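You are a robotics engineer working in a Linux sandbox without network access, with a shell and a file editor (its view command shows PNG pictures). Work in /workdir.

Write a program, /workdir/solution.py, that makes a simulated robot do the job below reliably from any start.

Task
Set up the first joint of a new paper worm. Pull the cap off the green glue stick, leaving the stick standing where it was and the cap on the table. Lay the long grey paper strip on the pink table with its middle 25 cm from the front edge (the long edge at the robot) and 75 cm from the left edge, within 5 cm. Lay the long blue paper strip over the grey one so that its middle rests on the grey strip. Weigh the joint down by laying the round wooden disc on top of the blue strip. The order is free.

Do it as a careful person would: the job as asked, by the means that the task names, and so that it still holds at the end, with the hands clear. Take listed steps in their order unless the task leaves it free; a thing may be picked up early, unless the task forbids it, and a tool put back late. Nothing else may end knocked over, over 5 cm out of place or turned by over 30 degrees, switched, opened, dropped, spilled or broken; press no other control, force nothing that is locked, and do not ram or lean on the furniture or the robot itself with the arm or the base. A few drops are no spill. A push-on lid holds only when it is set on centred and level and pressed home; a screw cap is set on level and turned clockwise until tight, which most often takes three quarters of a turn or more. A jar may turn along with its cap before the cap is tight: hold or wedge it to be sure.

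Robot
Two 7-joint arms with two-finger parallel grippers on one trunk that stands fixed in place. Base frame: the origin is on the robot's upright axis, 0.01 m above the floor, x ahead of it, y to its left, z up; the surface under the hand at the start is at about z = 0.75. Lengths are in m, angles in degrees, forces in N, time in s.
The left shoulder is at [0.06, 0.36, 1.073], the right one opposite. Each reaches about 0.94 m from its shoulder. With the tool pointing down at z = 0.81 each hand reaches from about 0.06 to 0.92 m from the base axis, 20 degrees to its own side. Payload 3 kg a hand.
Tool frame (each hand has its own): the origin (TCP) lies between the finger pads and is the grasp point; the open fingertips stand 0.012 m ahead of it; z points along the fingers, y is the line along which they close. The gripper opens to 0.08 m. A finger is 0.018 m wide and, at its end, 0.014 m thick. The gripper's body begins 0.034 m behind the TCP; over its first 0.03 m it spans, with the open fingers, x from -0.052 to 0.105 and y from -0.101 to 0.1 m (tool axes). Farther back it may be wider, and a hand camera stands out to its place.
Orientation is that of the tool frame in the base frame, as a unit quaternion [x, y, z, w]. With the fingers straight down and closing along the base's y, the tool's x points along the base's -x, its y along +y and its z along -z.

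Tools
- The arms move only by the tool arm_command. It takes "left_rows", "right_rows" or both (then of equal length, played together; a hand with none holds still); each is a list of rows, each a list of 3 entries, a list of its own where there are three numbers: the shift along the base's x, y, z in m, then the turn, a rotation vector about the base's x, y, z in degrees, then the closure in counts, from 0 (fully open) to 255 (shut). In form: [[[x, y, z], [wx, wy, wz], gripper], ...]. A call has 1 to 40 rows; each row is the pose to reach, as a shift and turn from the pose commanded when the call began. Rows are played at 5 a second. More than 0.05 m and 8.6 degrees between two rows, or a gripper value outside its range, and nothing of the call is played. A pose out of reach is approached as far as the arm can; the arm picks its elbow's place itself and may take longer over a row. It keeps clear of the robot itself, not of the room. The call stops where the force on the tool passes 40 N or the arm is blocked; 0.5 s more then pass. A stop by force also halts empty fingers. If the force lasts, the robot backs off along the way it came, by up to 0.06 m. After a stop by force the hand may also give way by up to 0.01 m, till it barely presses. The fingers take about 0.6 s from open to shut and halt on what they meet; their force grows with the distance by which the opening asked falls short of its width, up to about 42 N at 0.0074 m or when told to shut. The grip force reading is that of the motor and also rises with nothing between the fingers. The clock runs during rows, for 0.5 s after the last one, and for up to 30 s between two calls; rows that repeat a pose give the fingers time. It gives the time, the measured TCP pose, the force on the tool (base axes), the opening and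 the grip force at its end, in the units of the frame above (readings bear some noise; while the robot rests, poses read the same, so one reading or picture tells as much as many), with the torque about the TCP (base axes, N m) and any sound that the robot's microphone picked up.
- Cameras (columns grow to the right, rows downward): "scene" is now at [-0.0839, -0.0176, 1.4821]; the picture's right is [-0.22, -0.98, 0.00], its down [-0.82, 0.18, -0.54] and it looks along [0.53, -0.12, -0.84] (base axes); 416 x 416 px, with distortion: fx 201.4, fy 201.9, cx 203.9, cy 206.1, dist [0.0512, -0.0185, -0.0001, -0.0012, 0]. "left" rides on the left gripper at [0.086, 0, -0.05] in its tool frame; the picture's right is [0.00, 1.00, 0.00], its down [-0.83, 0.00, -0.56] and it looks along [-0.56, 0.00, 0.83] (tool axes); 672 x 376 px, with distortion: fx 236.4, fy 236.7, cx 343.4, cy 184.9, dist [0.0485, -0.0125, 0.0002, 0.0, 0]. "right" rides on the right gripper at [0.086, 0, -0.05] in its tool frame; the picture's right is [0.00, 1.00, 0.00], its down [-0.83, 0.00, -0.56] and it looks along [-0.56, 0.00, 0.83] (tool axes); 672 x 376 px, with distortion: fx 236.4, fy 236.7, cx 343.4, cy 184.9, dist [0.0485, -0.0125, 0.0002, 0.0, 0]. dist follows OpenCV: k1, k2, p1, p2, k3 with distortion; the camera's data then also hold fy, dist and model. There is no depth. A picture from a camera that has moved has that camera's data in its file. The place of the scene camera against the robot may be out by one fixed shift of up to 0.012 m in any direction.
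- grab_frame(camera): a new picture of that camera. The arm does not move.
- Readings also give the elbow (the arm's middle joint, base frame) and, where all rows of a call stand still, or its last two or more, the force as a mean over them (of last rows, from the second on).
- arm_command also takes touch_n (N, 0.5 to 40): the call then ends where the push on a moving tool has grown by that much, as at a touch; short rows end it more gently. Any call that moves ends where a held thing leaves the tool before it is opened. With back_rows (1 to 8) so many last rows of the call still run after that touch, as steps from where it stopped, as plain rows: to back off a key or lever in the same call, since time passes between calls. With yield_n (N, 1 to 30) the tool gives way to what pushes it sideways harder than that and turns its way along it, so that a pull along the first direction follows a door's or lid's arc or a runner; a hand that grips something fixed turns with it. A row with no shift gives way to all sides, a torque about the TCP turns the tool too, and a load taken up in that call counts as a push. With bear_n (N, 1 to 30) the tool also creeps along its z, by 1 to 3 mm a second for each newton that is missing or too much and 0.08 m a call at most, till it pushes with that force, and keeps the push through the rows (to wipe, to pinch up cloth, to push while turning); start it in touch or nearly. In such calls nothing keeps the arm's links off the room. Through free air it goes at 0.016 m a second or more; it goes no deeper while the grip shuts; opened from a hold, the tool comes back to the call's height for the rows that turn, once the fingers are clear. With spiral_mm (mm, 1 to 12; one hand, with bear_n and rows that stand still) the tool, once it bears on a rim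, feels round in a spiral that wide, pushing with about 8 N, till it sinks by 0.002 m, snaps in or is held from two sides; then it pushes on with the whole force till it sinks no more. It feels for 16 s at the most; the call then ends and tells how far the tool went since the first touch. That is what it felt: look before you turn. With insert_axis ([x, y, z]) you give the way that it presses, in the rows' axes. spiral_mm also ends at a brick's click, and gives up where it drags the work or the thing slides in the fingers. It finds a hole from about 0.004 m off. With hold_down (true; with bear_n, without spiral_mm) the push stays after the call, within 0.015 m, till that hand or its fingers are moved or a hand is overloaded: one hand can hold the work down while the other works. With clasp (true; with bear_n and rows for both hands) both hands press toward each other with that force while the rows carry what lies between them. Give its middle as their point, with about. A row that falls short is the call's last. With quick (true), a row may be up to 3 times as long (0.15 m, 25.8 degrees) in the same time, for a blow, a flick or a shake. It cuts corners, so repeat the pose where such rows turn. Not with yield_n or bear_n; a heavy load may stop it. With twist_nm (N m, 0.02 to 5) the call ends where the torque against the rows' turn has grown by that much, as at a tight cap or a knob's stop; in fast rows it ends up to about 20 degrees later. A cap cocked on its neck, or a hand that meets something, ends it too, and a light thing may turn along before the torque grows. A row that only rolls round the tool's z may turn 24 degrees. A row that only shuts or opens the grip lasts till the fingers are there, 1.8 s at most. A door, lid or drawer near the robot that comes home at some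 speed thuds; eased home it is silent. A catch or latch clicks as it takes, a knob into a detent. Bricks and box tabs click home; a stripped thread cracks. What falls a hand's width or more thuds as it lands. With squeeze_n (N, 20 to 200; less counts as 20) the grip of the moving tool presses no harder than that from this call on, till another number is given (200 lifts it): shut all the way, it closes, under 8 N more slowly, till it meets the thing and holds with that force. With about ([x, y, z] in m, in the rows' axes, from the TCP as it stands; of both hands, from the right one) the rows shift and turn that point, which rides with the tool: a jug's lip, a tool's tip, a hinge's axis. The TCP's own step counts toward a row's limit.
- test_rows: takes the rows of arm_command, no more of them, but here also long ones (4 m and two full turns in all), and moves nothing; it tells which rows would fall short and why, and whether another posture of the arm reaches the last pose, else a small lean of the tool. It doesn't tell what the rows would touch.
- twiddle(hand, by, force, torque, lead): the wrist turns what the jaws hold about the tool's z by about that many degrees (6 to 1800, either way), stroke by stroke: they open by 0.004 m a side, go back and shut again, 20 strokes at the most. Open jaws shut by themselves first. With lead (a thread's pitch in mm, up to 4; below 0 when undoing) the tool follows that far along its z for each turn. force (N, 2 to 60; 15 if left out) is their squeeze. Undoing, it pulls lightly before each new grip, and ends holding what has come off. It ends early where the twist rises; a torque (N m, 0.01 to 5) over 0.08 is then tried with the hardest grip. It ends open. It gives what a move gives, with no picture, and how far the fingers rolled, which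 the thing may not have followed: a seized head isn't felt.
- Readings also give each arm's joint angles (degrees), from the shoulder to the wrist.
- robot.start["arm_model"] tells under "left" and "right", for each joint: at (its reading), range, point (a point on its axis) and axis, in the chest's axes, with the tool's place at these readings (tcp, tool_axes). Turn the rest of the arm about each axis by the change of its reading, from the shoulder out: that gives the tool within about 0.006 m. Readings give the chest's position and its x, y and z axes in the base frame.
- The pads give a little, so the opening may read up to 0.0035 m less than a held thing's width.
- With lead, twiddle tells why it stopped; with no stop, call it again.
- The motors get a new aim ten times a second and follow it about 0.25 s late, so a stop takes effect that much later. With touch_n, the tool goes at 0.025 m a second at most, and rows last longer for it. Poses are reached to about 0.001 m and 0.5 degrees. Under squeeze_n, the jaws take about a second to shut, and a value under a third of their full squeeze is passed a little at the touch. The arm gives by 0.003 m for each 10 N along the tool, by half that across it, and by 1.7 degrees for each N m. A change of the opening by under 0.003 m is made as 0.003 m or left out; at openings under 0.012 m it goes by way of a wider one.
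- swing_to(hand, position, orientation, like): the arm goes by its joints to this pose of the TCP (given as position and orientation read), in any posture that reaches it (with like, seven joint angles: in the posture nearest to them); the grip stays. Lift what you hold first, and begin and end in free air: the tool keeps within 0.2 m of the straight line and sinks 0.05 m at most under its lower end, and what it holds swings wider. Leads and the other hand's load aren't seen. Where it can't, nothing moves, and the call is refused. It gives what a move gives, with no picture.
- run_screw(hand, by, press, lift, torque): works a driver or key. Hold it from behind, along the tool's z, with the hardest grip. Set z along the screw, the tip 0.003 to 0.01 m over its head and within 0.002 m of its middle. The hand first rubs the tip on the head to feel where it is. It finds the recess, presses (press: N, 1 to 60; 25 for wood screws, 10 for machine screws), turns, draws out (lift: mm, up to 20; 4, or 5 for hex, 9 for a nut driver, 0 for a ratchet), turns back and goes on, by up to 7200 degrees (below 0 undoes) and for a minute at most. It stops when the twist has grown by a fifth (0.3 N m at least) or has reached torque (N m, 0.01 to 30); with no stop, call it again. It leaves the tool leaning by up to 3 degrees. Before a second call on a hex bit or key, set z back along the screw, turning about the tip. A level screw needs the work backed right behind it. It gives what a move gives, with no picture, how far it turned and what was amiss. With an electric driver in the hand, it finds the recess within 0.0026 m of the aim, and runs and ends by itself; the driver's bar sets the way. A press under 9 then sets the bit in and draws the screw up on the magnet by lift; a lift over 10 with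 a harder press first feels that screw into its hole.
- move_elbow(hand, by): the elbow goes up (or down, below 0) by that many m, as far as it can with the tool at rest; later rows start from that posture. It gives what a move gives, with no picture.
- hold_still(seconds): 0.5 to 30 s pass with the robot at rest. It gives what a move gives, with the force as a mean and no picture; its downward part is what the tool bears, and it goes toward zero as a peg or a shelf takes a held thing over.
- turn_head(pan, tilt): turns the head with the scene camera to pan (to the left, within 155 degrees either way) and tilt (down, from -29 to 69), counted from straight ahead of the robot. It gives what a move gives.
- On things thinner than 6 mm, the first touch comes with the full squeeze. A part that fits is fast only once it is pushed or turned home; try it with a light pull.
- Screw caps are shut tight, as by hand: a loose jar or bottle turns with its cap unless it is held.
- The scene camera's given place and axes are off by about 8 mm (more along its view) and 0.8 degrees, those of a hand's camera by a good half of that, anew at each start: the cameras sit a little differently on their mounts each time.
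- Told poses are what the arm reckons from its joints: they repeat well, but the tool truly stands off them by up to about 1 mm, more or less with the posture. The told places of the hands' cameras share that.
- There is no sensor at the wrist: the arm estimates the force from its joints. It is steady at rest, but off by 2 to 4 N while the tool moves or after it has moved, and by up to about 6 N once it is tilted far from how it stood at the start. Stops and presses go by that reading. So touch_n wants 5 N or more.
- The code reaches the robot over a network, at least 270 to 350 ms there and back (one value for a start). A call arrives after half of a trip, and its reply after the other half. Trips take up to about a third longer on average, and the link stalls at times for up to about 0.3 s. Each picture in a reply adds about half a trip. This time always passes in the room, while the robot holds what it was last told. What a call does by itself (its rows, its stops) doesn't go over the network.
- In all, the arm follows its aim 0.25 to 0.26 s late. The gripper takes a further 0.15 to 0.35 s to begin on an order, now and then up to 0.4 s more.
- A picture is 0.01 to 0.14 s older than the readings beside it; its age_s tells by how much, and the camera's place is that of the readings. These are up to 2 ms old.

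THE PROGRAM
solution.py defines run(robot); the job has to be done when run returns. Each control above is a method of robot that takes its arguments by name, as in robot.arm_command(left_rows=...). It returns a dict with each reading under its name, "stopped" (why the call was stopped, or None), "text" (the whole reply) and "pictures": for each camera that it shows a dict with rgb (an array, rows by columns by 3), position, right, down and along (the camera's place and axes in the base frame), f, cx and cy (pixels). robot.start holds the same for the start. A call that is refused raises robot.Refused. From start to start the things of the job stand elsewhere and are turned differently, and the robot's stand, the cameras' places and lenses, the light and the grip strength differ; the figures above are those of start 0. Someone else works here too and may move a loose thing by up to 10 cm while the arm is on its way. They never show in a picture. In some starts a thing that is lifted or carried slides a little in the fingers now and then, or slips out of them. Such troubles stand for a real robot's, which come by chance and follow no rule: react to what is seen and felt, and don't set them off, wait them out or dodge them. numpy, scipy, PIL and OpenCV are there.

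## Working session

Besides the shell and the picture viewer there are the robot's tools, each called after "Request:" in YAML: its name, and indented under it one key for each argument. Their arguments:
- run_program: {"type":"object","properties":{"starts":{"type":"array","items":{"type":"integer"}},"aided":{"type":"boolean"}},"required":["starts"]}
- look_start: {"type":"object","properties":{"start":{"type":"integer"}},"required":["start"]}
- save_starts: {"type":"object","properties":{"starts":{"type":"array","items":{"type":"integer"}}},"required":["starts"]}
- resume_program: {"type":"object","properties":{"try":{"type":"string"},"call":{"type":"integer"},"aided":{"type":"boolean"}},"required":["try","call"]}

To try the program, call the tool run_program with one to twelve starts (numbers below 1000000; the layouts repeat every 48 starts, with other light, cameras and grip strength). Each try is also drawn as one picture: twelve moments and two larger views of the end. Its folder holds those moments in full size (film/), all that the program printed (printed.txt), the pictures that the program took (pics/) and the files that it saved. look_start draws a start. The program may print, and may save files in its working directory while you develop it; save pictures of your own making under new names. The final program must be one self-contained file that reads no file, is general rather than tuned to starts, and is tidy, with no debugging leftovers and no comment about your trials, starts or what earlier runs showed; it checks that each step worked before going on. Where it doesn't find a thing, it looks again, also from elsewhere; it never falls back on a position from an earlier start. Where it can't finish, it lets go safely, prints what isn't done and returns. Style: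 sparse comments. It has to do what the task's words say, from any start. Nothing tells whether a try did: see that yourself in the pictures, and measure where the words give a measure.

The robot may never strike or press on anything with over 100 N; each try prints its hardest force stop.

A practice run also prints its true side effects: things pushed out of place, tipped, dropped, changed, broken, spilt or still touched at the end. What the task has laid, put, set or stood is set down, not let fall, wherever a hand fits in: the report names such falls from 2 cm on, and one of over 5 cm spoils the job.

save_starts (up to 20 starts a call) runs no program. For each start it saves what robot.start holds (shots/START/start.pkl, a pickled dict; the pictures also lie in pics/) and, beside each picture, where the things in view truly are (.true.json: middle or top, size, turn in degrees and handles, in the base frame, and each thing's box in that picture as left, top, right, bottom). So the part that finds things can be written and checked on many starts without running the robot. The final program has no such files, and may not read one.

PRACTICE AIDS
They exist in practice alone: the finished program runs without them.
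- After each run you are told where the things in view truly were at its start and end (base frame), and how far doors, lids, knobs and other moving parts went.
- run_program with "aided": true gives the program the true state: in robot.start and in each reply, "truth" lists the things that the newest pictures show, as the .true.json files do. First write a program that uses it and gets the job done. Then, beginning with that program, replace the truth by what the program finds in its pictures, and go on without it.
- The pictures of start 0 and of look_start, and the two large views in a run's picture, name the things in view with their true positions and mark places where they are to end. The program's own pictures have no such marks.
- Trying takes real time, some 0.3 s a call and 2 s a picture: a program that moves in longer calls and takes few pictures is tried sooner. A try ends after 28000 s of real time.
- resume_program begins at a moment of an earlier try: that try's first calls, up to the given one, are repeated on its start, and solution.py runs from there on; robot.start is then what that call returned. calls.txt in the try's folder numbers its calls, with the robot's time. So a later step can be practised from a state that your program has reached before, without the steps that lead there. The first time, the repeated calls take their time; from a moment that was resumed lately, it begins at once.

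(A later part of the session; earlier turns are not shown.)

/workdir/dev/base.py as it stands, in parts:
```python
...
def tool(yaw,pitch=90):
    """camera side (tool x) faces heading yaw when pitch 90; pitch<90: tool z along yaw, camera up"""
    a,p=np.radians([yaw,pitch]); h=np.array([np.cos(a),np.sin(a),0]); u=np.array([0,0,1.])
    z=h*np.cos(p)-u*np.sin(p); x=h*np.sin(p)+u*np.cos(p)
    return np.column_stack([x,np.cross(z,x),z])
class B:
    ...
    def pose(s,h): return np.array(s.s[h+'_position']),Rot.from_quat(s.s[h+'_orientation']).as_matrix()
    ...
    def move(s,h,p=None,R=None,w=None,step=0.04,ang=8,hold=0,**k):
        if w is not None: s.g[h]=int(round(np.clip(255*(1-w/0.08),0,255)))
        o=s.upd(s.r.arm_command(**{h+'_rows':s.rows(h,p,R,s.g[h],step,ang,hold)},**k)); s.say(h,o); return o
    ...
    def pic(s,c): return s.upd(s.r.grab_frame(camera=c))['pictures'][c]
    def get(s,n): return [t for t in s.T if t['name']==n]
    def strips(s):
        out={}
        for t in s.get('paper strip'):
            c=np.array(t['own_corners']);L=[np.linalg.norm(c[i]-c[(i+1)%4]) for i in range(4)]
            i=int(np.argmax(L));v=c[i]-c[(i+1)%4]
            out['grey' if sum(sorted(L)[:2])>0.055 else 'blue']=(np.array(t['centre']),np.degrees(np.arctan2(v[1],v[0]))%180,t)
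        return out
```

Request:
resume_program:
  try: "007_start1"
  call: 49
  aided: true

```text
start 1: the program ran to its end; ended at 110 s after 12 calls; force stops 0; side effects: none; picture: runs/008_start1/film.png
truly, at the start (base frame, m): glue stick middle [0.661, -0.274, 0.809], turned -95.0 degrees; paper strip middle [0.795, 0.169, 0.767], its own corners [[0.938, 0.127, 0.767], [0.664, 0.239, 0.77], [0.654, 0.211, 0.77], [0.927, 0.1, 0.767]], 100% lying open; pink craft table top [0.717, 0.043, 0.766], turned -95.0 degrees; paper strip middle [0.722, -0.104, 0.767], its own corners [[0.824, 0.006, 0.767], [0.604, -0.195, 0.767], [0.621, -0.215, 0.767], [0.84, -0.013, 0.767]], 100% lying open; wooden disc middle [0.305, -0.159, 0.769], turned 122.0 degrees; glue cap middle [0.661, -0.274, 0.84], turned -95.0 degrees; paper circle middle [0.589, -0.348, 0.766], its own corners [[0.572, -0.328, 0.766], [0.569, -0.366, 0.766], [0.607, -0.369, 0.766], [0.61, -0.331, 0.766]], 100% lying open; glue stick knob middle [0.661, -0.274, 0.772], turned to -0.0 degrees (shut 0.0, open 360.0); paper slip middle [0.569, -0.467, 0.766], its own corners [[0.533, -0.414, 0.766], [0.532, -0.519, 0.766], [0.606, -0.52, 0.766], [0.607, -0.415, 0.766]], 100% lying open; mixing dish middle [0.704, -0.478, 0.777], turned -95.0 degrees; jar cap middle [0.822, -0.128, 0.801], turned -95.0 degrees; paint brush middle [0.786, -0.35, 0.77], turned -13.0 degrees; jar cap middle [0.8, -0.181, 0.801], turned -95.0 degrees; paint brush middle [0.778, -0.388, 0.77], turned -1.0 degrees; jar cap middle [0.794, -0.151, 0.801], turned -95.0 degrees; paint jar middle [0.822, -0.128, 0.786], turned -95.0 degrees
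truly, at the end (base frame, m): glue stick middle [0.661, -0.274, 0.809], turned -95.0 degrees; paper strip middle [0.536, 0.038, 0.767], its own corners [[0.65, -0.057, 0.767], [0.443, 0.154, 0.769], [0.422, 0.132, 0.769], [0.63, -0.078, 0.767]], 100% lying open; paper strip middle [0.537, 0.041, 0.767], its own corners [[0.634, 0.154, 0.767], [0.423, -0.055, 0.767], [0.44, -0.074, 0.767], [0.651, 0.136, 0.767]], 100% lying open; wooden disc middle [0.305, -0.159, 0.769], turned 122.0 degrees; glue cap middle [0.466, -0.187, 0.778], turned -98.0 degrees; jar cap middle [0.794, -0.151, 0.801], turned -95.0 degrees; paint jar middle [0.794, -0.151, 0.786], turned -95.0 degrees; pen cap middle [0.623, 0.407, 0.772], turned -176.0 degrees; felt pen middle [0.619, 0.461, 0.773], turned -176.0 degrees; glue stick knob middle [0.661, -0.274, 0.772], turned to -0.0 degrees (shut 0.0, open 360.0); jar cap middle [0.8, -0.181, 0.801], turned -95.0 degrees; paint jar middle [0.8, -0.181, 0.786], turned -95.0 degrees; jar cap middle [0.824, -0.16, 0.801], turned -95.0 degrees; paint jar middle [0.824, -0.16, 0.786], turned -95.0 degrees; jar cap middle [0.843, -0.183, 0.801], turned -95.0 degrees; paint jar middle [0.843, -0.183, 0.786], turned -95.0 degrees
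truly, parts that move: glue stick knob turns from 0 (shut) to 360 (open) degrees: -0 at the start, -0 to -0 on the way, -0 at the end; glue slides from 0 (shut) to 4 (open) mm: -0 at the start, -0 to -0 on the way, -0 at the end; peg's sprung half turns from 0 (shut) to 14 (open) degrees: -0 at the start, -0 to -0 on the way, -0 at the end; staple magazine turns from 0 (shut) to 7 (open) degrees: 7 at the start, 7 to 7 on the way, 7 at the end
0.0599
[ 0.7217 -0.1046  0.7889] tilt [-0.51 -0.03] [0.5, 0.0, 0.6] [-0.    0.06  0.04] 0.08 None [('grey', array([0.536, 0.038, 0.767]), 0.769), ('blue', array([ 0.722, -0.104,  0.767]), 0.767)]
[ 0.7218 -0.1046  0.789 ] tilt [-0.62  0.02] [0.5, 0.1, 0.5] [0.01 0.05 0.04] 0.08 None [('grey', array([0.536, 0.038, 0.767]), 0.769), ('blue', array([ 0.722, -0.104,  0.767]), 0.767)]
[ 0.7216 -0.1044  0.7793] tilt [-0.62  0.02] [1.3, -1.7, 2.4] [-0.08  0.24 -0.11] 0.08 None [('grey', array([0.536, 0.038, 0.767]), 0.769), ('blue', array([ 0.722, -0.103,  0.767]), 0.768)]
[ 0.7227 -0.1042  0.7786] tilt [-0.62  0.02] [2.8, -1.7, 9.2] [ 0.29  0.3  -0.1 ] 0.0798 None [('grey', array([0.536, 0.038, 0.767]), 0.769), ('blue', array([ 0.723, -0.103,  0.767]), 0.768)]
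[ 0.671  -0.0955  0.7788] tilt [-0.77 -0.06] [3.2, 0.6, 10.4] [ 0.18  0.34 -0.15] 0.08 None [('grey', array([0.536, 0.038, 0.767]), 0.769), ('blue', array([ 0.672, -0.094,  0.767]), 0.767)]
[ 0.6706 -0.0954  0.7788] tilt [-0.66 -0.1 ] [1.3, 0.2, 12.4] [ 0.27  0.38 -0.11] 0.0703 None [('grey', array([0.536, 0.038, 0.767]), 0.769), ('blue', array([ 0.671, -0.094,  0.769]), 0.784)]
[ 0.6378 -0.0625  0.7788] tilt [-0.66 -0.1 ] [1.4, -4.3, 10.8] [-0.13  0.2  -0.04] 0.0709 None [('grey', array([0.536, 0.038, 0.767]), 0.769), ('blue', array([ 0.638, -0.061,  0.769]), 0.783)]
[ 0.6042 -0.029   0.7787] tilt [-0.66 -0.1 ] [3.1, -3.0, 10.3] [-0.2   0.25  0.14] 0.0709 None [('grey', array([0.536, 0.038, 0.767]), 0.769), ('blue', array([ 0.605, -0.028,  0.769]), 0.783)]
[0.5708 0.005  0.7786] tilt [-0.66 -0.1 ] [3.5, -3.4, 9.4] [ 0.03  0.24 -0.06] 0.0709 None [('grey', array([0.536, 0.038, 0.767]), 0.769), ('blue', array([0.571, 0.006, 0.769]), 0.783)]
[0.5369 0.0393 0.7787] tilt [-0.56 -0.14] [4.0, -3.3, 11.7] [ 0.09  0.47 -0.12] 0.0709 None [('grey', array([0.536, 0.038, 0.767]), 0.769), ('blue', array([0.537, 0.041, 0.769]), 0.783)]
[0.5367 0.0393 0.7788] tilt [-0.56 -0.14] [2.1, -0.9, 2.5] [ 0.01  0.3  -0.18] 0.0798 None [('grey', array([0.536, 0.038, 0.767]), 0.769), ('blue', array([0.537, 0.041, 0.767]), 0.768)]
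[0.5349 0.0385 0.8239] tilt [-0.56 -0.14] [1.0, -0.7, 0.5] [-0.    0.18 -0.02] 0.0798 None [('grey', array([0.536, 0.038, 0.767]), 0.769), ('blue', array([0.537, 0.041, 0.767]), 0.768)]
```

```bash
cd /workdir; cat > dev/e7.py <<'E'
def run(robot):
    b=B(robot); zt=0.766; b.g['left']=255; Z=np.array([0,0,1.])
    def show():
        print('   ',[(t['centre'],t['tilt'],t['foot_top_z']) for t in b.get('glue cap')])
    def say(h,o): print(np.array(o[h+'_position']),o[h+'_contact_force'][2],o[h+'_opening'],o[h+'_grasp_force'],(o['stopped'] or '')[28:50])
    b.say=say
    b.move('right',[0.4,-0.45,1.1],tool(180,70))
    b.move('left',[0.47,-0.2,zt+0.09],tool(110,120),squeeze_n=20); b.pic('left'); show()
    b.move('left',[0.47,-0.2,zt+0.03],tool(110,120)); show()
    for z in (0.024,0.021,0.019):
        b.move('left',[0.47,-0.2,zt+z],step=0.002,touch_n=5); show()
    b.move('left',w=0.03,hold=2); show()
    b.move('left',w=0.06,hold=2); show()
    b.move('left',[0.47,-0.2,zt+0.1]); show()
    for ps in (45,55):
        b.move('left',[0.45,0.05,zt+0.07],tool(110,180-ps))
        b.move('left',[0.45,0.05,zt],step=0.003,touch_n=5)
    b.move('left',[0.45,0.25,zt+0.2])
    for ps in (12,20):
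        b.move('right',[0.38,-0.35,zt+0.09],tool(110,ps))
        b.move('right',[0.38,-0.35,zt],step=0.003,touch_n=5)
E
cat dev/base.py dev/e7.py > solution.py
```

```text
(no output)
```

Request:
resume_program:
  try: "006_start1"
  call: 24
  aided: true

```text
start 1: the program ran to its end; ended at 83 s after 19 calls; force stops 0; side effects: none; picture: runs/009_start1/film.png
truly, at the start (base frame, m): glue stick middle [0.661, -0.274, 0.809], turned -95.0 degrees; paper strip middle [0.795, 0.169, 0.767], its own corners [[0.938, 0.127, 0.767], [0.664, 0.239, 0.77], [0.654, 0.211, 0.77], [0.927, 0.1, 0.767]], 100% lying open; pink craft table top [0.717, 0.043, 0.766], turned -95.0 degrees; paper strip middle [0.722, -0.104, 0.767], its own corners [[0.824, 0.006, 0.767], [0.604, -0.195, 0.767], [0.621, -0.215, 0.767], [0.84, -0.013, 0.767]], 100% lying open; wooden disc middle [0.305, -0.159, 0.769], turned 122.0 degrees; glue cap middle [0.661, -0.274, 0.84], turned -95.0 degrees; paper circle middle [0.589, -0.348, 0.766], its own corners [[0.572, -0.328, 0.766], [0.569, -0.366, 0.766], [0.607, -0.369, 0.766], [0.61, -0.331, 0.766]], 100% lying open; glue stick knob middle [0.661, -0.274, 0.772], turned to -0.0 degrees (shut 0.0, open 360.0); paper slip middle [0.569, -0.467, 0.766], its own corners [[0.533, -0.414, 0.766], [0.532, -0.519, 0.766], [0.606, -0.52, 0.766], [0.607, -0.415, 0.766]], 100% lying open; mixing dish middle [0.704, -0.478, 0.777], turned -95.0 degrees; jar cap middle [0.822, -0.128, 0.801], turned -95.0 degrees; paint brush middle [0.786, -0.35, 0.77], turned -13.0 degrees; jar cap middle [0.8, -0.181, 0.801], turned -95.0 degrees; paint brush middle [0.778, -0.388, 0.77], turned -1.0 degrees; jar cap middle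 [0.794, -0.151, 0.801], turned -95.0 degrees; paint jar middle [0.822, -0.128, 0.786], turned -95.0 degrees
truly, at the end (base frame, m): glue stick middle [0.661, -0.274, 0.809], turned -95.0 degrees; paper strip middle [0.795, 0.169, 0.767], its own corners [[0.938, 0.127, 0.767], [0.664, 0.239, 0.77], [0.654, 0.211, 0.77], [0.927, 0.1, 0.767]], 100% lying open; pink craft table top [0.717, 0.043, 0.766], turned -95.0 degrees; paper strip middle [0.722, -0.104, 0.767], its own corners [[0.824, 0.006, 0.767], [0.604, -0.195, 0.767], [0.621, -0.215, 0.767], [0.84, -0.013, 0.767]], 100% lying open; wooden disc middle [0.305, -0.159, 0.769], turned 122.0 degrees; glue cap middle [0.468, -0.193, 0.778], turned -99.0 degrees; paper circle middle [0.589, -0.348, 0.766], its own corners [[0.572, -0.328, 0.766], [0.569, -0.366, 0.766], [0.607, -0.369, 0.766], [0.61, -0.331, 0.766]], 100% lying open; paper slip middle [0.569, -0.467, 0.766], its own corners [[0.533, -0.414, 0.766], [0.532, -0.519, 0.766], [0.606, -0.52, 0.766], [0.607, -0.415, 0.766]], 100% lying open; glue stick knob middle [0.661, -0.274, 0.772], turned to -0.0 degrees (shut 0.0, open 360.0); mixing dish middle [0.704, -0.478, 0.777], turned -95.0 degrees; paint brush middle [0.786, -0.35, 0.77], turned -13.0 degrees; paint brush middle [0.778, -0.388, 0.77], turned -1.0 degrees
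truly, parts that move: glue stick knob turns from 0 (shut) to 360 (open) degrees: -0 at the start, -0 to -0 on the way, -0 at the end; glue slides from 0 (shut) to 4 (open) mm: -0 at the start, -0 to -0 on the way, -0 at the end; peg's sprung half turns from 0 (shut) to 14 (open) degrees: -0 at the start, -0 to -0 on the way, -0 at the end
[ 0.4005 -0.4499  1.0992] 1.3 0.0599 0.1 
[ 0.471  -0.1985  0.856 ] -0.3 0.023 21.8 
    [([0.47, -0.198, 0.852], 15, [0.837, 0.867])]
[ 0.4695 -0.2012  0.7962] -0.3 0.023 22.6 
    [([0.469, -0.2, 0.792], 15, [0.777, 0.808])]
[ 0.4697 -0.2003  0.79  ] 0.6 0.023 22.4 
    [([0.469, -0.199, 0.786], 15, [0.771, 0.801])]
[ 0.4697 -0.2002  0.7875] 0.7 0.023 22.5 
    [([0.469, -0.199, 0.783], 15, [0.768, 0.799])]
[ 0.4697 -0.1997  0.7846] 0.6 0.023 22.0 
    [([0.469, -0.199, 0.781], 15, [0.765, 0.796])]
[ 0.4699 -0.1997  0.7847] 0.3 0.03 0.0 
    [([0.468, -0.193, 0.778], 0, [0.766, 0.789])]
[ 0.4699 -0.1997  0.7847] 0.3 0.0601 0.1 
    [([0.468, -0.193, 0.778], 0, [0.766, 0.789])]
[ 0.47   -0.1997  0.8658] -0.5 0.0601 0.3 
    [([0.468, -0.193, 0.778], 0, [0.766, 0.789])]
[0.45   0.0493 0.8368] 0.3 0.0601 0.1 
[0.4504 0.0504 0.7989] -0.6 0.0601 0.1 ): the force on the to
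[0.4495 0.0494 0.8364] -0.5 0.0601 0.1 
[0.4498 0.0504 0.7816] -0.3 0.0601 0.1 ): the force on the to
[0.4498 0.25   0.9658] -0.4 0.0601 0.0 
[ 0.3804 -0.3497  0.8557] 3.9 0.0599 0.1 
[ 0.38   -0.3506  0.8078] 3.5 0.0599 0.1 d): the force on the t
[ 0.3797 -0.3495  0.8553] 2.8 0.0599 0.1 
[ 0.3801 -0.3501  0.7993] 5.1 0.0599 0.1 d): the force on the t
```

```bash
cd /workdir; cat > dev/e8.py <<'E'
import pickle
def run(robot):
    b=B(robot); zt=b.get('pink craft table')[0]['top'][2]; Z=np.array([0,0,1.]); b.say=lambda *a:0
    T=list(b.T); P={'s_'+k:v for k,v in robot.start['pictures'].items()}
    g=np.array(b.get('glue cap')[0]['centre']); g[2]=zt; S=b.strips(); D=b.get('wooden disc')[0]['centre']
    def pic(n,c):
        P[n]=b.pic(c); P[n]['pose']=b.pose(c)
        T.extend(t for t in b.T if t not in T)
    b.move('left',[0.42,0.3,1.1],tool(270,92)); pic('L1','left')
    b.move('right',[0.38,-0.18,1.1],tool(180,78)); pic('R1','right')
    b.move('left',[0.52,0.17,1.1],tool(180,88)); pic('L2','left')
    b.move('right',[0.58,-0.42,1.05],tool(110,40)); pic('R2','right')
    yaw=110; hd=np.array([np.cos(np.radians(yaw)),np.sin(np.radians(yaw)),0])
    b.move('right',g+0.12*Z-0.06*hd,tool(yaw,20)); pic('G1','right')
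    b.move('right',g+0.065*Z-0.04*hd,tool(yaw,20)); pic('G2','right')
    b.move('right',g+0.2*Z-0.06*hd,tool(yaw,20))
    c,a,_=S['blue']; b.move('right',[c[0],c[1],zt+0.1],tool(a+90)); pic('B','right')
    b.move('right',[D[0],D[1],zt+0.1],tool(180)); pic('D','right')
    b.move('right',[0.4,-0.15,zt+0.06],tool(180)); pic('FR','right')
    b.move('right',[0.4,-0.35,zt+0.2],tool(180))
    c,a,_=S['grey']; b.move('left',[c[0],c[1],zt+0.1],tool(a+90)); pic('Y','left')
    b.move('left',[0.4,0.2,zt+0.06],tool(180)); pic('FL','left')
    pickle.dump((P,T),open('data.pkl','wb'))
E
cat dev/base.py dev/e8.py > solution.py
```

```text
(no output)
```

Request:
run_program:
  starts: [0,2,3,4,5,9,18,23,28,31,21,10]
  aided: true

```text
start 0: the program ran to its end; ended at 40 s after 24 calls; force stops 0; side effects: none; picture: runs/010_start0/film.png
truly, at the start (base frame, m): glue stick middle [0.71, -0.187, 0.793], turned -94.0 degrees; paper strip middle [0.84, 0.257, 0.751], its own corners [[0.983, 0.217, 0.751], [0.708, 0.326, 0.754], [0.698, 0.298, 0.754], [0.973, 0.19, 0.751]], 100% lying open; pink craft table top [0.763, 0.13, 0.75], turned -94.0 degrees; paper strip middle [0.77, -0.016, 0.751], its own corners [[0.87, 0.095, 0.751], [0.653, -0.108, 0.751], [0.67, -0.128, 0.751], [0.887, 0.077, 0.751]], 100% lying open; wooden disc middle [0.364, -0.236, 0.753], turned 67.0 degrees; glue cap middle [0.71, -0.187, 0.824], turned -94.0 degrees; paper slip middle [0.621, -0.381, 0.75], its own corners [[0.584, -0.328, 0.75], [0.584, -0.433, 0.75], [0.658, -0.433, 0.75], [0.658, -0.328, 0.75]], 100% lying open; paper circle middle [0.64, -0.262, 0.75], its own corners [[0.622, -0.241, 0.75], [0.619, -0.279, 0.75], [0.657, -0.282, 0.75], [0.66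, -0.244, 0.75]], 100% lying open; glue stick knob middle [0.71, -0.187, 0.756], turned to -0.0 degrees (shut 0.0, open 360.0); mixing dish middle [0.756, -0.39, 0.761], turned -94.0 degrees; paint brush middle [0.828, -0.299, 0.754], turned 0.0 degrees; paint brush middle [0.836, -0.262, 0.754], turned -12.0 degrees; jar cap middle [0.842, -0.062, 0.784], turned -94.0 degrees; jar cap middle [0.87, -0.039, 0.784], turned -94.0 degrees
truly, at the end (base frame, m): glue stick middle [0.71, -0.187, 0.793], turned -94.0 degrees; paper strip middle [0.84, 0.257, 0.751], its own corners [[0.983, 0.217, 0.751], [0.708, 0.326, 0.754], [0.698, 0.298, 0.754], [0.973, 0.19, 0.751]], 100% lying open; pink craft table top [0.763, 0.13, 0.75], turned -94.0 degrees; paper strip middle [0.77, -0.016, 0.751], its own corners [[0.87, 0.095, 0.751], [0.653, -0.108, 0.751], [0.67, -0.128, 0.751], [0.887, 0.077, 0.751]], 100% lying open; wooden disc middle [0.364, -0.236, 0.753], turned 67.0 degrees; paper slip middle [0.621, -0.381, 0.75], its own corners [[0.584, -0.328, 0.75], [0.584, -0.433, 0.75], [0.658, -0.433, 0.75], [0.658, -0.328, 0.75]], 100% lying open; paper circle middle [0.64, -0.262, 0.75], its own corners [[0.622, -0.241, 0.75], [0.619, -0.279, 0.75], [0.657, -0.282, 0.75], [0.66, -0.244, 0.75]], 100% lying open; glue cap middle [0.71, -0.187, 0.824], turned -94.0 degrees; glue stick knob middle [0.71, -0.187, 0.756], turned to -0.0 degrees (shut 0.0, open 360.0); mixing dish middle [0.756, -0.39, 0.761], turned -94.0 degrees; felt pen middle [0.661, 0.548, 0.756], turned -175.0 degrees
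truly, parts that move: glue stick knob turns from 0 (shut) to 360 (open) degrees: -0 at the start, -0 to -0 on the way, -0 at the end; stapler head turns from 4 (shut) to 0 (open) degrees: 4 at the start, 4 to 4 on the way, 4 at the end; staple magazine turns from 0 (shut) to 7 (open) degrees: 7 at the start, 7 to 7 on the way, 7 at the end; peg's sprung half turns from 0 (shut) to 14 (open) degrees: -0 at the start, -0 to -0 on the way, -0 at the end; peg's sprung half turns from 0 (shut) to 14 (open) degrees: -0 at the start, -0 to -0 on the way, -0 at the end; peg's sprung half turns from 0 (shut) to 14 (open) degrees: -0 at the start, -0 to -0 on the way, -0 at the end

start 2: the program ran to its end; ended at 39 s after 24 calls; force stops 0; side effects: none; picture: runs/010_start2/film.png
truly, at the start (base frame, m): glue stick middle [0.687, -0.185, 0.802], turned -85.0 degrees; paper strip middle [0.742, 0.275, 0.76], its own corners [[0.89, 0.259, 0.76], [0.601, 0.321, 0.763], [0.595, 0.291, 0.762], [0.884, 0.23, 0.76]], 100% lying open; pink craft table top [0.687, 0.137, 0.759], turned -85.0 degrees; paper strip middle [0.718, -0.006, 0.759], its own corners [[0.799, 0.12, 0.76], [0.618, -0.117, 0.76], [0.638, -0.133, 0.76], [0.818, 0.104, 0.76]], 100% lying open; wooden disc middle [0.318, -0.334, 0.762], turned 54.0 degrees; glue cap middle [0.687, -0.185, 0.833], turned -85.0 degrees; paper circle middle [0.63, -0.27, 0.759], its own corners [[0.609, -0.253, 0.759], [0.613, -0.291, 0.759], [0.651, -0.287, 0.759], [0.647, -0.25, 0.759]], 100% lying open; paper slip middle [0.631, -0.391, 0.759], its own corners [[0.586, -0.345, 0.759], [0.603, -0.448, 0.759], [0.676, -0.436, 0.759], [0.659, -0.333, 0.759]], 100% lying open; glue stick knob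 middle [0.687, -0.185, 0.765], turned to -0.0 degrees (shut 0.0, open 360.0); mixing dish middle [0.766, -0.378, 0.77], turned -85.0 degrees; jar cap middle [0.821, -0.013, 0.793], turned -85.0 degrees; jar cap middle [0.797, -0.04, 0.793], turned -85.0 degrees; paint jar middle [0.821, -0.013, 0.778], turned -85.0 degrees; jar cap middle [0.849, -0.023, 0.793], turned -85.0 degrees; jar cap middle [0.828, -0.044, 0.793], turned -85.0 degrees; paint jar middle [0.797, -0.04, 0.778], turned -85.0 degrees
truly, at the end (base frame, m): glue stick middle [0.687, -0.185, 0.802], turned -85.0 degrees; paper strip middle [0.742, 0.275, 0.76], its own corners [[0.89, 0.259, 0.76], [0.601, 0.321, 0.763], [0.595, 0.291, 0.762], [0.884, 0.23, 0.76]], 100% lying open; pink craft table top [0.687, 0.137, 0.759], turned -85.0 degrees; paper strip middle [0.718, -0.006, 0.759], its own corners [[0.799, 0.12, 0.76], [0.618, -0.117, 0.76], [0.638, -0.133, 0.76], [0.818, 0.104, 0.76]], 100% lying open; wooden disc middle [0.318, -0.334, 0.762], turned 54.0 degrees; paper slip middle [0.631, -0.391, 0.759], its own corners [[0.586, -0.345, 0.759], [0.603, -0.448, 0.759], [0.676, -0.436, 0.759], [0.659, -0.333, 0.759]], 100% lying open; pen cap middle [0.531, 0.479, 0.765], turned -166.0 degrees; paper circle middle [0.63, -0.27, 0.759], its own corners [[0.609, -0.253, 0.759], [0.613, -0.291, 0.759], [0.651, -0.287, 0.759], [0.647, -0.25, 0.759]], 100% lying open; glue cap middle [0.687, -0.185, 0.833], turned -85.0 degrees; felt pen middle [0.517, 0.531, 0.765], turned -166.0 degrees; glue stick knob middle [0.687, -0.185, 0.765], turned to -0.0 degrees (shut 0.0, open 360.0); peg's sprung half middle [0.623, 0.517, 0.77], turned to -0.0 degrees (shut 0.0, open 14.0); clothes peg middle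 [0.621, 0.522, 0.763], turned -65.0 degrees; mixing dish middle [0.766, -0.378, 0.77], turned -85.0 degrees
truly, parts that move: glue stick knob turns from 0 (shut) to 360 (open) degrees: -0 at the start, -0 to -0 on the way, -0 at the end; peg's sprung half turns from 0 (shut) to 14 (open) degrees: -0 at the start, -0 to -0 on the way, -0 at the end; stapler head turns from 4 (shut) to 0 (open) degrees: 4 at the start, 4 to 4 on the way, 4 at the end; staple magazine turns from 0 (shut) to 7 (open) degrees: 7 at the start, 7 to 7 on the way, 7 at the end; peg's sprung half turns from 0 (shut) to 14 (open) degrees: -0 at the start, -0 to -0 on the way, -0 at the end; peg's sprung half turns from 0 (shut) to 14 (open) degrees: -0 at the start, -0 to -0 on the way, -0 at the end

start 3: the program ran to its end; ended at 38 s after 24 calls; force stops 0; side effects: none; picture: runs/010_start3/film.png
truly, at the start (base frame, m): glue stick middle [0.666, -0.211, 0.807], turned -85.0 degrees; paper strip middle [0.726, 0.248, 0.765], its own corners [[0.873, 0.23, 0.765], [0.584, 0.295, 0.768], [0.579, 0.266, 0.767], [0.867, 0.202, 0.765]], 100% lying open; pink craft table top [0.669, 0.111, 0.764], turned -85.0 degrees; paper strip middle [0.698, -0.033, 0.765], its own corners [[0.78, 0.092, 0.765], [0.597, -0.143, 0.765], [0.617, -0.159, 0.765], [0.8, 0.077, 0.765]], 100% lying open; wooden disc middle [0.387, -0.208, 0.767], turned -20.0 degrees; glue cap middle [0.666, -0.211, 0.838], turned -85.0 degrees; paper circle middle [0.608, -0.296, 0.764], its own corners [[0.587, -0.279, 0.764], [0.59, -0.317, 0.764], [0.628, -0.313, 0.764], [0.625, -0.275, 0.764]], 100% lying open; paper slip middle [0.608, -0.416, 0.764], its own corners [[0.563,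 -0.37, 0.764], [0.579, -0.474, 0.764], [0.652, -0.463, 0.764], [0.636, -0.359, 0.764]], 100% lying open; pen cap middle [0.516, 0.454, 0.77], turned -166.0 degrees; glue stick knob middle [0.666, -0.211, 0.77], turned to -0.0 degrees (shut 0.0, open 360.0); peg's sprung half middle [0.609, 0.491, 0.775], turned to -0.0 degrees (shut 0.0, open 14.0); clothes peg middle [0.606, 0.497, 0.769], turned -65.0 degrees; felt pen middle [0.503, 0.507, 0.77], turned -166.0 degrees; mixing dish middle [0.742, -0.405, 0.775], turned -85.0 degrees; jar cap middle [0.801, -0.041, 0.798], turned -85.0 degrees; paint brush middle [0.802, -0.266, 0.768], turned -3.0 degrees
truly, at the end (base frame, m): glue stick middle [0.666, -0.211, 0.807], turned -85.0 degrees; paper strip middle [0.726, 0.248, 0.765], its own corners [[0.873, 0.23, 0.765], [0.584, 0.295, 0.768], [0.579, 0.266, 0.767], [0.867, 0.202, 0.765]], 100% lying open; pink craft table top [0.669, 0.111, 0.764], turned -85.0 degrees; paper strip middle [0.698, -0.033, 0.765], its own corners [[0.78, 0.092, 0.765], [0.597, -0.143, 0.765], [0.617, -0.159, 0.765], [0.8, 0.077, 0.765]], 100% lying open; wooden disc middle [0.387, -0.208, 0.767], turned -20.0 degrees; pen cap middle [0.516, 0.454, 0.77], turned -166.0 degrees; paper circle middle [0.608, -0.296, 0.764], its own corners [[0.587, -0.279, 0.764], [0.59, -0.317, 0.764], [0.628, -0.313, 0.764], [0.625, -0.275, 0.764]], 100% lying open; paper slip middle [0.608, -0.416, 0.764], its own corners [[0.563, -0.37, 0.764], [0.579, -0.474, 0.764], [0.652, -0.463, 0.764], [0.636, -0.359, 0.764]], 100% lying open; glue cap middle [0.666, -0.211, 0.838], turned -85.0 degrees; felt pen middle [0.503, 0.507, 0.77], turned -166.0 degrees; glue stick knob middle [0.666, -0.211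, 0.77], turned to -0.0 degrees (shut 0.0, open 360.0); peg's sprung half middle [0.609, 0.491, 0.775], turned to -0.0 degrees (shut 0.0, open 14.0); clothes peg middle [0.606, 0.497, 0.769], turned -65.0 degrees; mixing dish middle [0.742, -0.405, 0.775], turned -85.0 degrees
truly, parts that move: glue stick knob turns from 0 (shut) to 360 (open) degrees: -0 at the start, -0 to -0 on the way, -0 at the end; peg's sprung half turns from 0 (shut) to 14 (open) degrees: -0 at the start, -0 to -0 on the way, -0 at the end; stapler head turns from 4 (shut) to 0 (open) degrees: 4 at the start, 4 to 4 on the way, 4 at the end; staple magazine turns from 0 (shut) to 7 (open) degrees: 7 at the start, 7 to 7 on the way, 7 at the end; peg's sprung half turns from 0 (shut) to 14 (open) degrees: -0 at the start, -0 to -0 on the way, -0 at the end; peg's sprung half turns from 0 (shut) to 14 (open) degrees: -0 at the start, -0 to -0 on the way, -0 at the end

start 4: the program ran to its end; ended at 39 s after 24 calls; force stops 0; side effects: none; picture: runs/010_start4/film.png
truly, at the start (base frame, m): glue stick middle [0.646, -0.262, 0.81], turned -92.0 degrees; paper strip middle [0.761, 0.187, 0.768], its own corners [[0.905, 0.151, 0.768], [0.626, 0.251, 0.771], [0.617, 0.222, 0.77], [0.896, 0.124, 0.768]], 100% lying open; pink craft table top [0.688, 0.057, 0.767], turned -92.0 degrees; paper strip middle [0.7, -0.089, 0.768], its own corners [[0.796, 0.026, 0.768], [0.587, -0.186, 0.768], [0.604, -0.204, 0.768], [0.814, 0.008, 0.768]], 100% lying open; wooden disc middle [0.562, -0.247, 0.77], turned 144.0 degrees; glue cap middle [0.646, -0.262, 0.841], turned -92.0 degrees; paper circle middle [0.578, -0.339, 0.767], its own corners [[0.56, -0.32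, 0.767], [0.559, -0.358, 0.767], [0.597, -0.359, 0.767], [0.598, -0.321, 0.767]], 100% lying open; paper slip middle [0.564, -0.459, 0.767], its own corners [[0.525, -0.408, 0.767], [0.529, -0.513, 0.767], [0.603, -0.51, 0.767], [0.599, -0.405, 0.767]], 100% lying open; glue stick knob middle [0.646, -0.262, 0.773], turned to -0.0 degrees (shut 0.0, open 360.0); pen cap middle [0.577, 0.417, 0.773], turned -173.0 degrees; mixing dish middle [0.699, -0.464, 0.778], turned -92.0 degrees; peg's sprung half middle [0.674, 0.442, 0.778], turned to -0.0 degrees (shut 0.0, open 14.0); clothes peg middle [0.672, 0.448, 0.771], turned -72.0 degrees; felt pen middle [0.571, 0.47, 0.773], turned -173.0 degrees; paint brush middle [0.775, -0.332, 0.771], turned -10.0 degrees; paint brush middle [0.768, -0.37, 0.771], turned 2.0 degrees
truly, at the end (base frame, m): glue stick middle [0.646, -0.262, 0.81], turned -92.0 degrees; paper strip middle [0.761, 0.187, 0.768], its own corners [[0.905, 0.151, 0.768], [0.626, 0.251, 0.771], [0.617, 0.222, 0.77], [0.896, 0.124, 0.768]], 100% lying open; pink craft table top [0.688, 0.057, 0.767], turned -92.0 degrees; paper strip middle [0.7, -0.089, 0.768], its own corners [[0.796, 0.026, 0.768], [0.587, -0.186, 0.768], [0.604, -0.204, 0.768], [0.814, 0.008, 0.768]], 100% lying open; wooden disc middle [0.562, -0.247, 0.77], turned 144.0 degrees; paper circle middle [0.578, -0.339, 0.767], its own corners [[0.56, -0.32, 0.767], [0.559, -0.358, 0.767], [0.597, -0.359, 0.767], [0.598, -0.321, 0.767]], 100% lying open; paper slip middle [0.564, -0.459, 0.767], its own corners [[0.525, -0.408, 0.767], [0.529, -0.513, 0.767], [0.603, -0.51, 0.767], [0.599, -0.405, 0.767]], 100% lying open; pen cap middle [0.577, 0.417, 0.773], turned -173.0 degrees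; glue cap middle [0.646, -0.262, 0.841], turned -92.0 degrees; glue stick knob middle [0.646, -0.262, 0.773], turned to -0.0 degrees (shut 0.0, open 360.0); felt pen middle [0.571, 0.47, 0.773], turned -173.0 degrees; mixing dish middle [0.699, -0.464, 0.778], turned -92.0 degrees; paint brush middle [0.775, -0.332, 0.771], turned -10.0 degrees; paint brush middle [0.768, -0.37, 0.771], turned 2.0 degrees
truly, parts that move: glue stick knob turns from 0 (shut) to 360 (open) degrees: -0 at the start, -0 to -0 on the way, -0 at the end; peg's sprung half turns from 0 (shut) to 14 (open) degrees: -0 at the start, -0 to -0 on the way, -0 at the end; stapler head turns from 4 (shut) to 0 (open) degrees: 4 at the start, 4 to 4 on the way, 4 at the end; staple magazine turns from 0 (shut) to 7 (open) degrees: 7 at the start, 7 to 7 on the way, 7 at the end

start 5: the program ran to its end; ended at 41 s after 24 calls; force stops 0; side effects: none; picture: runs/010_start5/film.png
truly, at the start (base frame, m): glue stick middle [0.636, -0.25, 0.804], turned -91.0 degrees; paper strip middle [0.744, 0.2, 0.762], its own corners [[0.889, 0.167, 0.762], [0.609, 0.262, 0.765], [0.6, 0.234, 0.764], [0.88, 0.139, 0.762]], 100% lying open; pink craft table top [0.673, 0.069, 0.761], turned -91.0 degrees; paper strip middle [0.687, -0.076, 0.761], its own corners [[0.782, 0.039, 0.762], [0.575, -0.175, 0.762], [0.593, -0.193, 0.762], [0.8, 0.022, 0.762]], 100% lying open; wooden disc middle [0.252, -0.001, 0.764], turned 92.0 degrees; glue cap middle [0.636, -0.25, 0.835], turned -91.0 degrees; glue stick knob middle [0.636, -0.25, 0.767], turned to -0.0 degrees (shut 0.0, open 360.0); paper circle middle [0.569, -0.328, 0.761], its own corners [[0.551, -0.309, 0.761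], [0.55, -0.347, 0.761], [0.588, -0.348, 0.761], [0.589, -0.31, 0.761]], 100% lying open; jar cap middle [0.77, -0.149, 0.795], turned -91.0 degrees; jar cap middle [0.762, -0.119, 0.795], turned -91.0 degrees; paint jar middle [0.77, -0.149, 0.78], turned -91.0 degrees; pen cap middle [0.558, 0.428, 0.767], turned -172.0 degrees; jar cap middle [0.792, -0.127, 0.795], turned -91.0 degrees; paint brush middle [0.765, -0.319, 0.765], turned -9.0 degrees; paint jar middle [0.762, -0.119, 0.78], turned -91.0 degrees; paper slip middle [0.556, -0.448, 0.761], its own corners [[0.517, -0.397, 0.761], [0.522, -0.502, 0.761], [0.596, -0.499, 0.761], [0.591, -0.394, 0.761]], 100% lying open
truly, at the end (base frame, m): glue stick middle [0.636, -0.25, 0.804], turned -91.0 degrees; paper strip middle [0.744, 0.2, 0.762], its own corners [[0.889, 0.167, 0.762], [0.609, 0.262, 0.765], [0.6, 0.234, 0.764], [0.88, 0.139, 0.762]], 100% lying open; pink craft table top [0.673, 0.069, 0.761], turned -91.0 degrees; paper strip middle [0.687, -0.076, 0.761], its own corners [[0.782, 0.039, 0.762], [0.575, -0.175, 0.762], [0.593, -0.193, 0.762], [0.8, 0.022, 0.762]], 100% lying open; wooden disc middle [0.252, -0.001, 0.764], turned 92.0 degrees; paper circle middle [0.569, -0.328, 0.761], its own corners [[0.551, -0.309, 0.761], [0.55, -0.347, 0.761], [0.588, -0.348, 0.761], [0.589, -0.31, 0.761]], 100% lying open; paper slip middle [0.556, -0.448, 0.761], its own corners [[0.517, -0.397, 0.761], [0.522, -0.502, 0.761], [0.596, -0.499, 0.761], [0.591, -0.394, 0.761]], 100% lying open; pen cap middle [0.558, 0.428, 0.767], turned -172.0 degrees; glue cap middle [0.636, -0.25, 0.835], turned -91.0 degrees; glue stick knob middle [0.636, -0.25, 0.767], turned to -0.0 degrees (shut 0.0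, open 360.0); felt pen middle [0.551, 0.481, 0.767], turned -172.0 degrees; mixing dish middle [0.691, -0.451, 0.772], turned -91.0 degrees; clothes peg middle [0.652, 0.46, 0.765], turned -71.0 degrees; paint brush middle [0.759, -0.356, 0.765], turned 3.0 degrees; paint brush middle [0.765, -0.319, 0.765], turned -9.0 degrees
truly, parts that move: glue stick knob turns from 0 (shut) to 360 (open) degrees: -0 at the start, -0 to -0 on the way, -0 at the end; peg's sprung half turns from 0 (shut) to 14 (open) degrees: -0 at the start, -0 to -0 on the way, -0 at the end; stapler head turns from 4 (shut) to 0 (open) degrees: 4 at the start, 4 to 4 on the way, 4 at the end; staple magazine turns from 0 (shut) to 7 (open) degrees: 7 at the start, 7 to 7 on the way, 7 at the end

start 9: the program ran to its end; ended at 40 s after 24 calls; force stops 0; side effects: none; picture: runs/010_start9/film.png
truly, at the start (base frame, m): glue stick middle [0.701, -0.172, 0.804], turned -85.0 degrees; paper strip middle [0.763, 0.287, 0.762], its own corners [[0.91, 0.268, 0.762], [0.622, 0.335, 0.765], [0.616, 0.306, 0.764], [0.904, 0.24, 0.761]], 100% lying open; pink craft table top [0.705, 0.15, 0.761], turned -85.0 degrees; paper strip middle [0.734, 0.006, 0.761], its own corners [[0.817, 0.131, 0.762], [0.633, -0.103, 0.761], [0.652, -0.12, 0.761], [0.836, 0.115, 0.762]], 100% lying open; wooden disc middle [0.571, 0.016, 0.764], turned -102.0 degrees; glue cap middle [0.701, -0.172, 0.835], turned -85.0 degrees; paper circle middle [0.642, -0.257, 0.761], its own corners [[0.622, -0.239, 0.761], [0.625, -0.277, 0.761], [0.663, -0.274, 0.761], [0.66, -0.236, 0.761]], 100% lying open; paper slip middle [0.642, -0.377, 0.761], its own corners [[0.597, -0.331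, 0.761], [0.613, -0.434, 0.761], [0.686, -0.423, 0.761], [0.67, -0.32, 0.761]], 100% lying open; glue stick knob middle [0.701, -0.172, 0.767], turned to -0.0 degrees (shut 0.0, open 360.0); pen cap middle [0.554, 0.494, 0.767], turned -167.0 degrees; peg's sprung half middle [0.647, 0.53, 0.772], turned to -0.0 degrees (shut 0.0, open 14.0); clothes peg middle [0.645, 0.536, 0.765], turned -65.0 degrees; mixing dish middle [0.776, -0.366, 0.771], turned -85.0 degrees; felt pen middle [0.541, 0.547, 0.767], turned -167.0 degrees; paint brush middle [0.836, -0.227, 0.764], turned -3.0 degrees; paint brush middle [0.834, -0.265, 0.764], turned 9.0 degrees
truly, at the end (base frame, m): glue stick middle [0.701, -0.172, 0.804], turned -85.0 degrees; paper strip middle [0.763, 0.287, 0.762], its own corners [[0.91, 0.268, 0.762], [0.622, 0.335, 0.765], [0.616, 0.306, 0.764], [0.904, 0.24, 0.761]], 100% lying open; pink craft table top [0.705, 0.15, 0.761], turned -85.0 degrees; paper strip middle [0.734, 0.006, 0.761], its own corners [[0.817, 0.131, 0.762], [0.633, -0.103, 0.761], [0.652, -0.12, 0.761], [0.836, 0.115, 0.762]], 100% lying open; wooden disc middle [0.571, 0.016, 0.764], turned -102.0 degrees; paper slip middle [0.642, -0.377, 0.761], its own corners [[0.597, -0.331, 0.761], [0.613, -0.434, 0.761], [0.686, -0.423, 0.761], [0.67, -0.32, 0.761]], 100% lying open; paper circle middle [0.642, -0.257, 0.761], its own corners [[0.622, -0.239, 0.761], [0.625, -0.277, 0.761], [0.663, -0.274, 0.761], [0.66, -0.236, 0.761]], 100% lying open; pen cap middle [0.554, 0.494, 0.767], turned -167.0 degrees; glue cap middle [0.701, -0.172, 0.835], turned -85.0 degrees; felt pen middle [0.541, 0.547, 0.767], turned -167.0 degrees; clothes peg middle [0.645, 0.536, 0.765],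 turned -65.0 degrees; mixing dish middle [0.776, -0.366, 0.771], turned -85.0 degrees
truly, parts that move: glue stick knob turns from 0 (shut) to 360 (open) degrees: -0 at the start, -0 to -0 on the way, -0 at the end; peg's sprung half turns from 0 (shut) to 14 (open) degrees: -0 at the start, -0 to -0 on the way, -0 at the end; stapler head turns from 4 (shut) to 0 (open) degrees: 4 at the start, 4 to 4 on the way, 4 at the end; staple magazine turns from 0 (shut) to 7 (open) degrees: 7 at the start, 7 to 7 on the way, 7 at the end; peg's sprung half turns from 0 (shut) to 14 (open) degrees: -0 at the start, -0 to -0 on the way, -0 at the end; peg's sprung half turns from 0 (shut) to 14 (open) degrees: -0 at the start, -0 to -0 on the way, -0 at the end

start 18: the program ran to its end; ended at 41 s after 24 calls; force stops 0; side effects: none; picture: runs/010_start18/film.png
truly, at the start (base frame, m): glue stick middle [0.727, -0.189, 0.793], turned -95.0 degrees; paper strip middle [0.866, 0.253, 0.751], its own corners [[1.008, 0.21, 0.751], [0.735, 0.324, 0.754], [0.724, 0.296, 0.754], [0.997, 0.183, 0.751]], 100% lying open; pink craft table top [0.786, 0.127, 0.75], turned -95.0 degrees; paper strip middle [0.79, -0.019, 0.751], its own corners [[0.893, 0.09, 0.751], [0.672, -0.109, 0.751], [0.688, -0.129, 0.751], [0.909, 0.071, 0.751]], 100% lying open; wooden disc middle [0.566, -0.262, 0.753], turned -172.0 degrees; glue cap middle [0.727, -0.189, 0.824], turned -95.0 degrees; paper circle middle [0.655, -0.262, 0.75], its own corners [[0.638, -0.242, 0.75], [0.635, -0.28, 0.75], [0.672, -0.283, 0.75], [0.676, -0.245, 0.75]], 100% lying open; paper slip middle [0.634, -0.381, 0.75], its own corners [[0.598, -0.328, 0.75], [0.596, -0.433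, 0.75], [0.67, -0.434, 0.75], [0.672, -0.329, 0.75]], 100% lying open; glue stick knob middle [0.727, -0.189, 0.756], turned to -0.0 degrees (shut 0.0, open 360.0); mixing dish middle [0.769, -0.393, 0.761], turned -95.0 degrees
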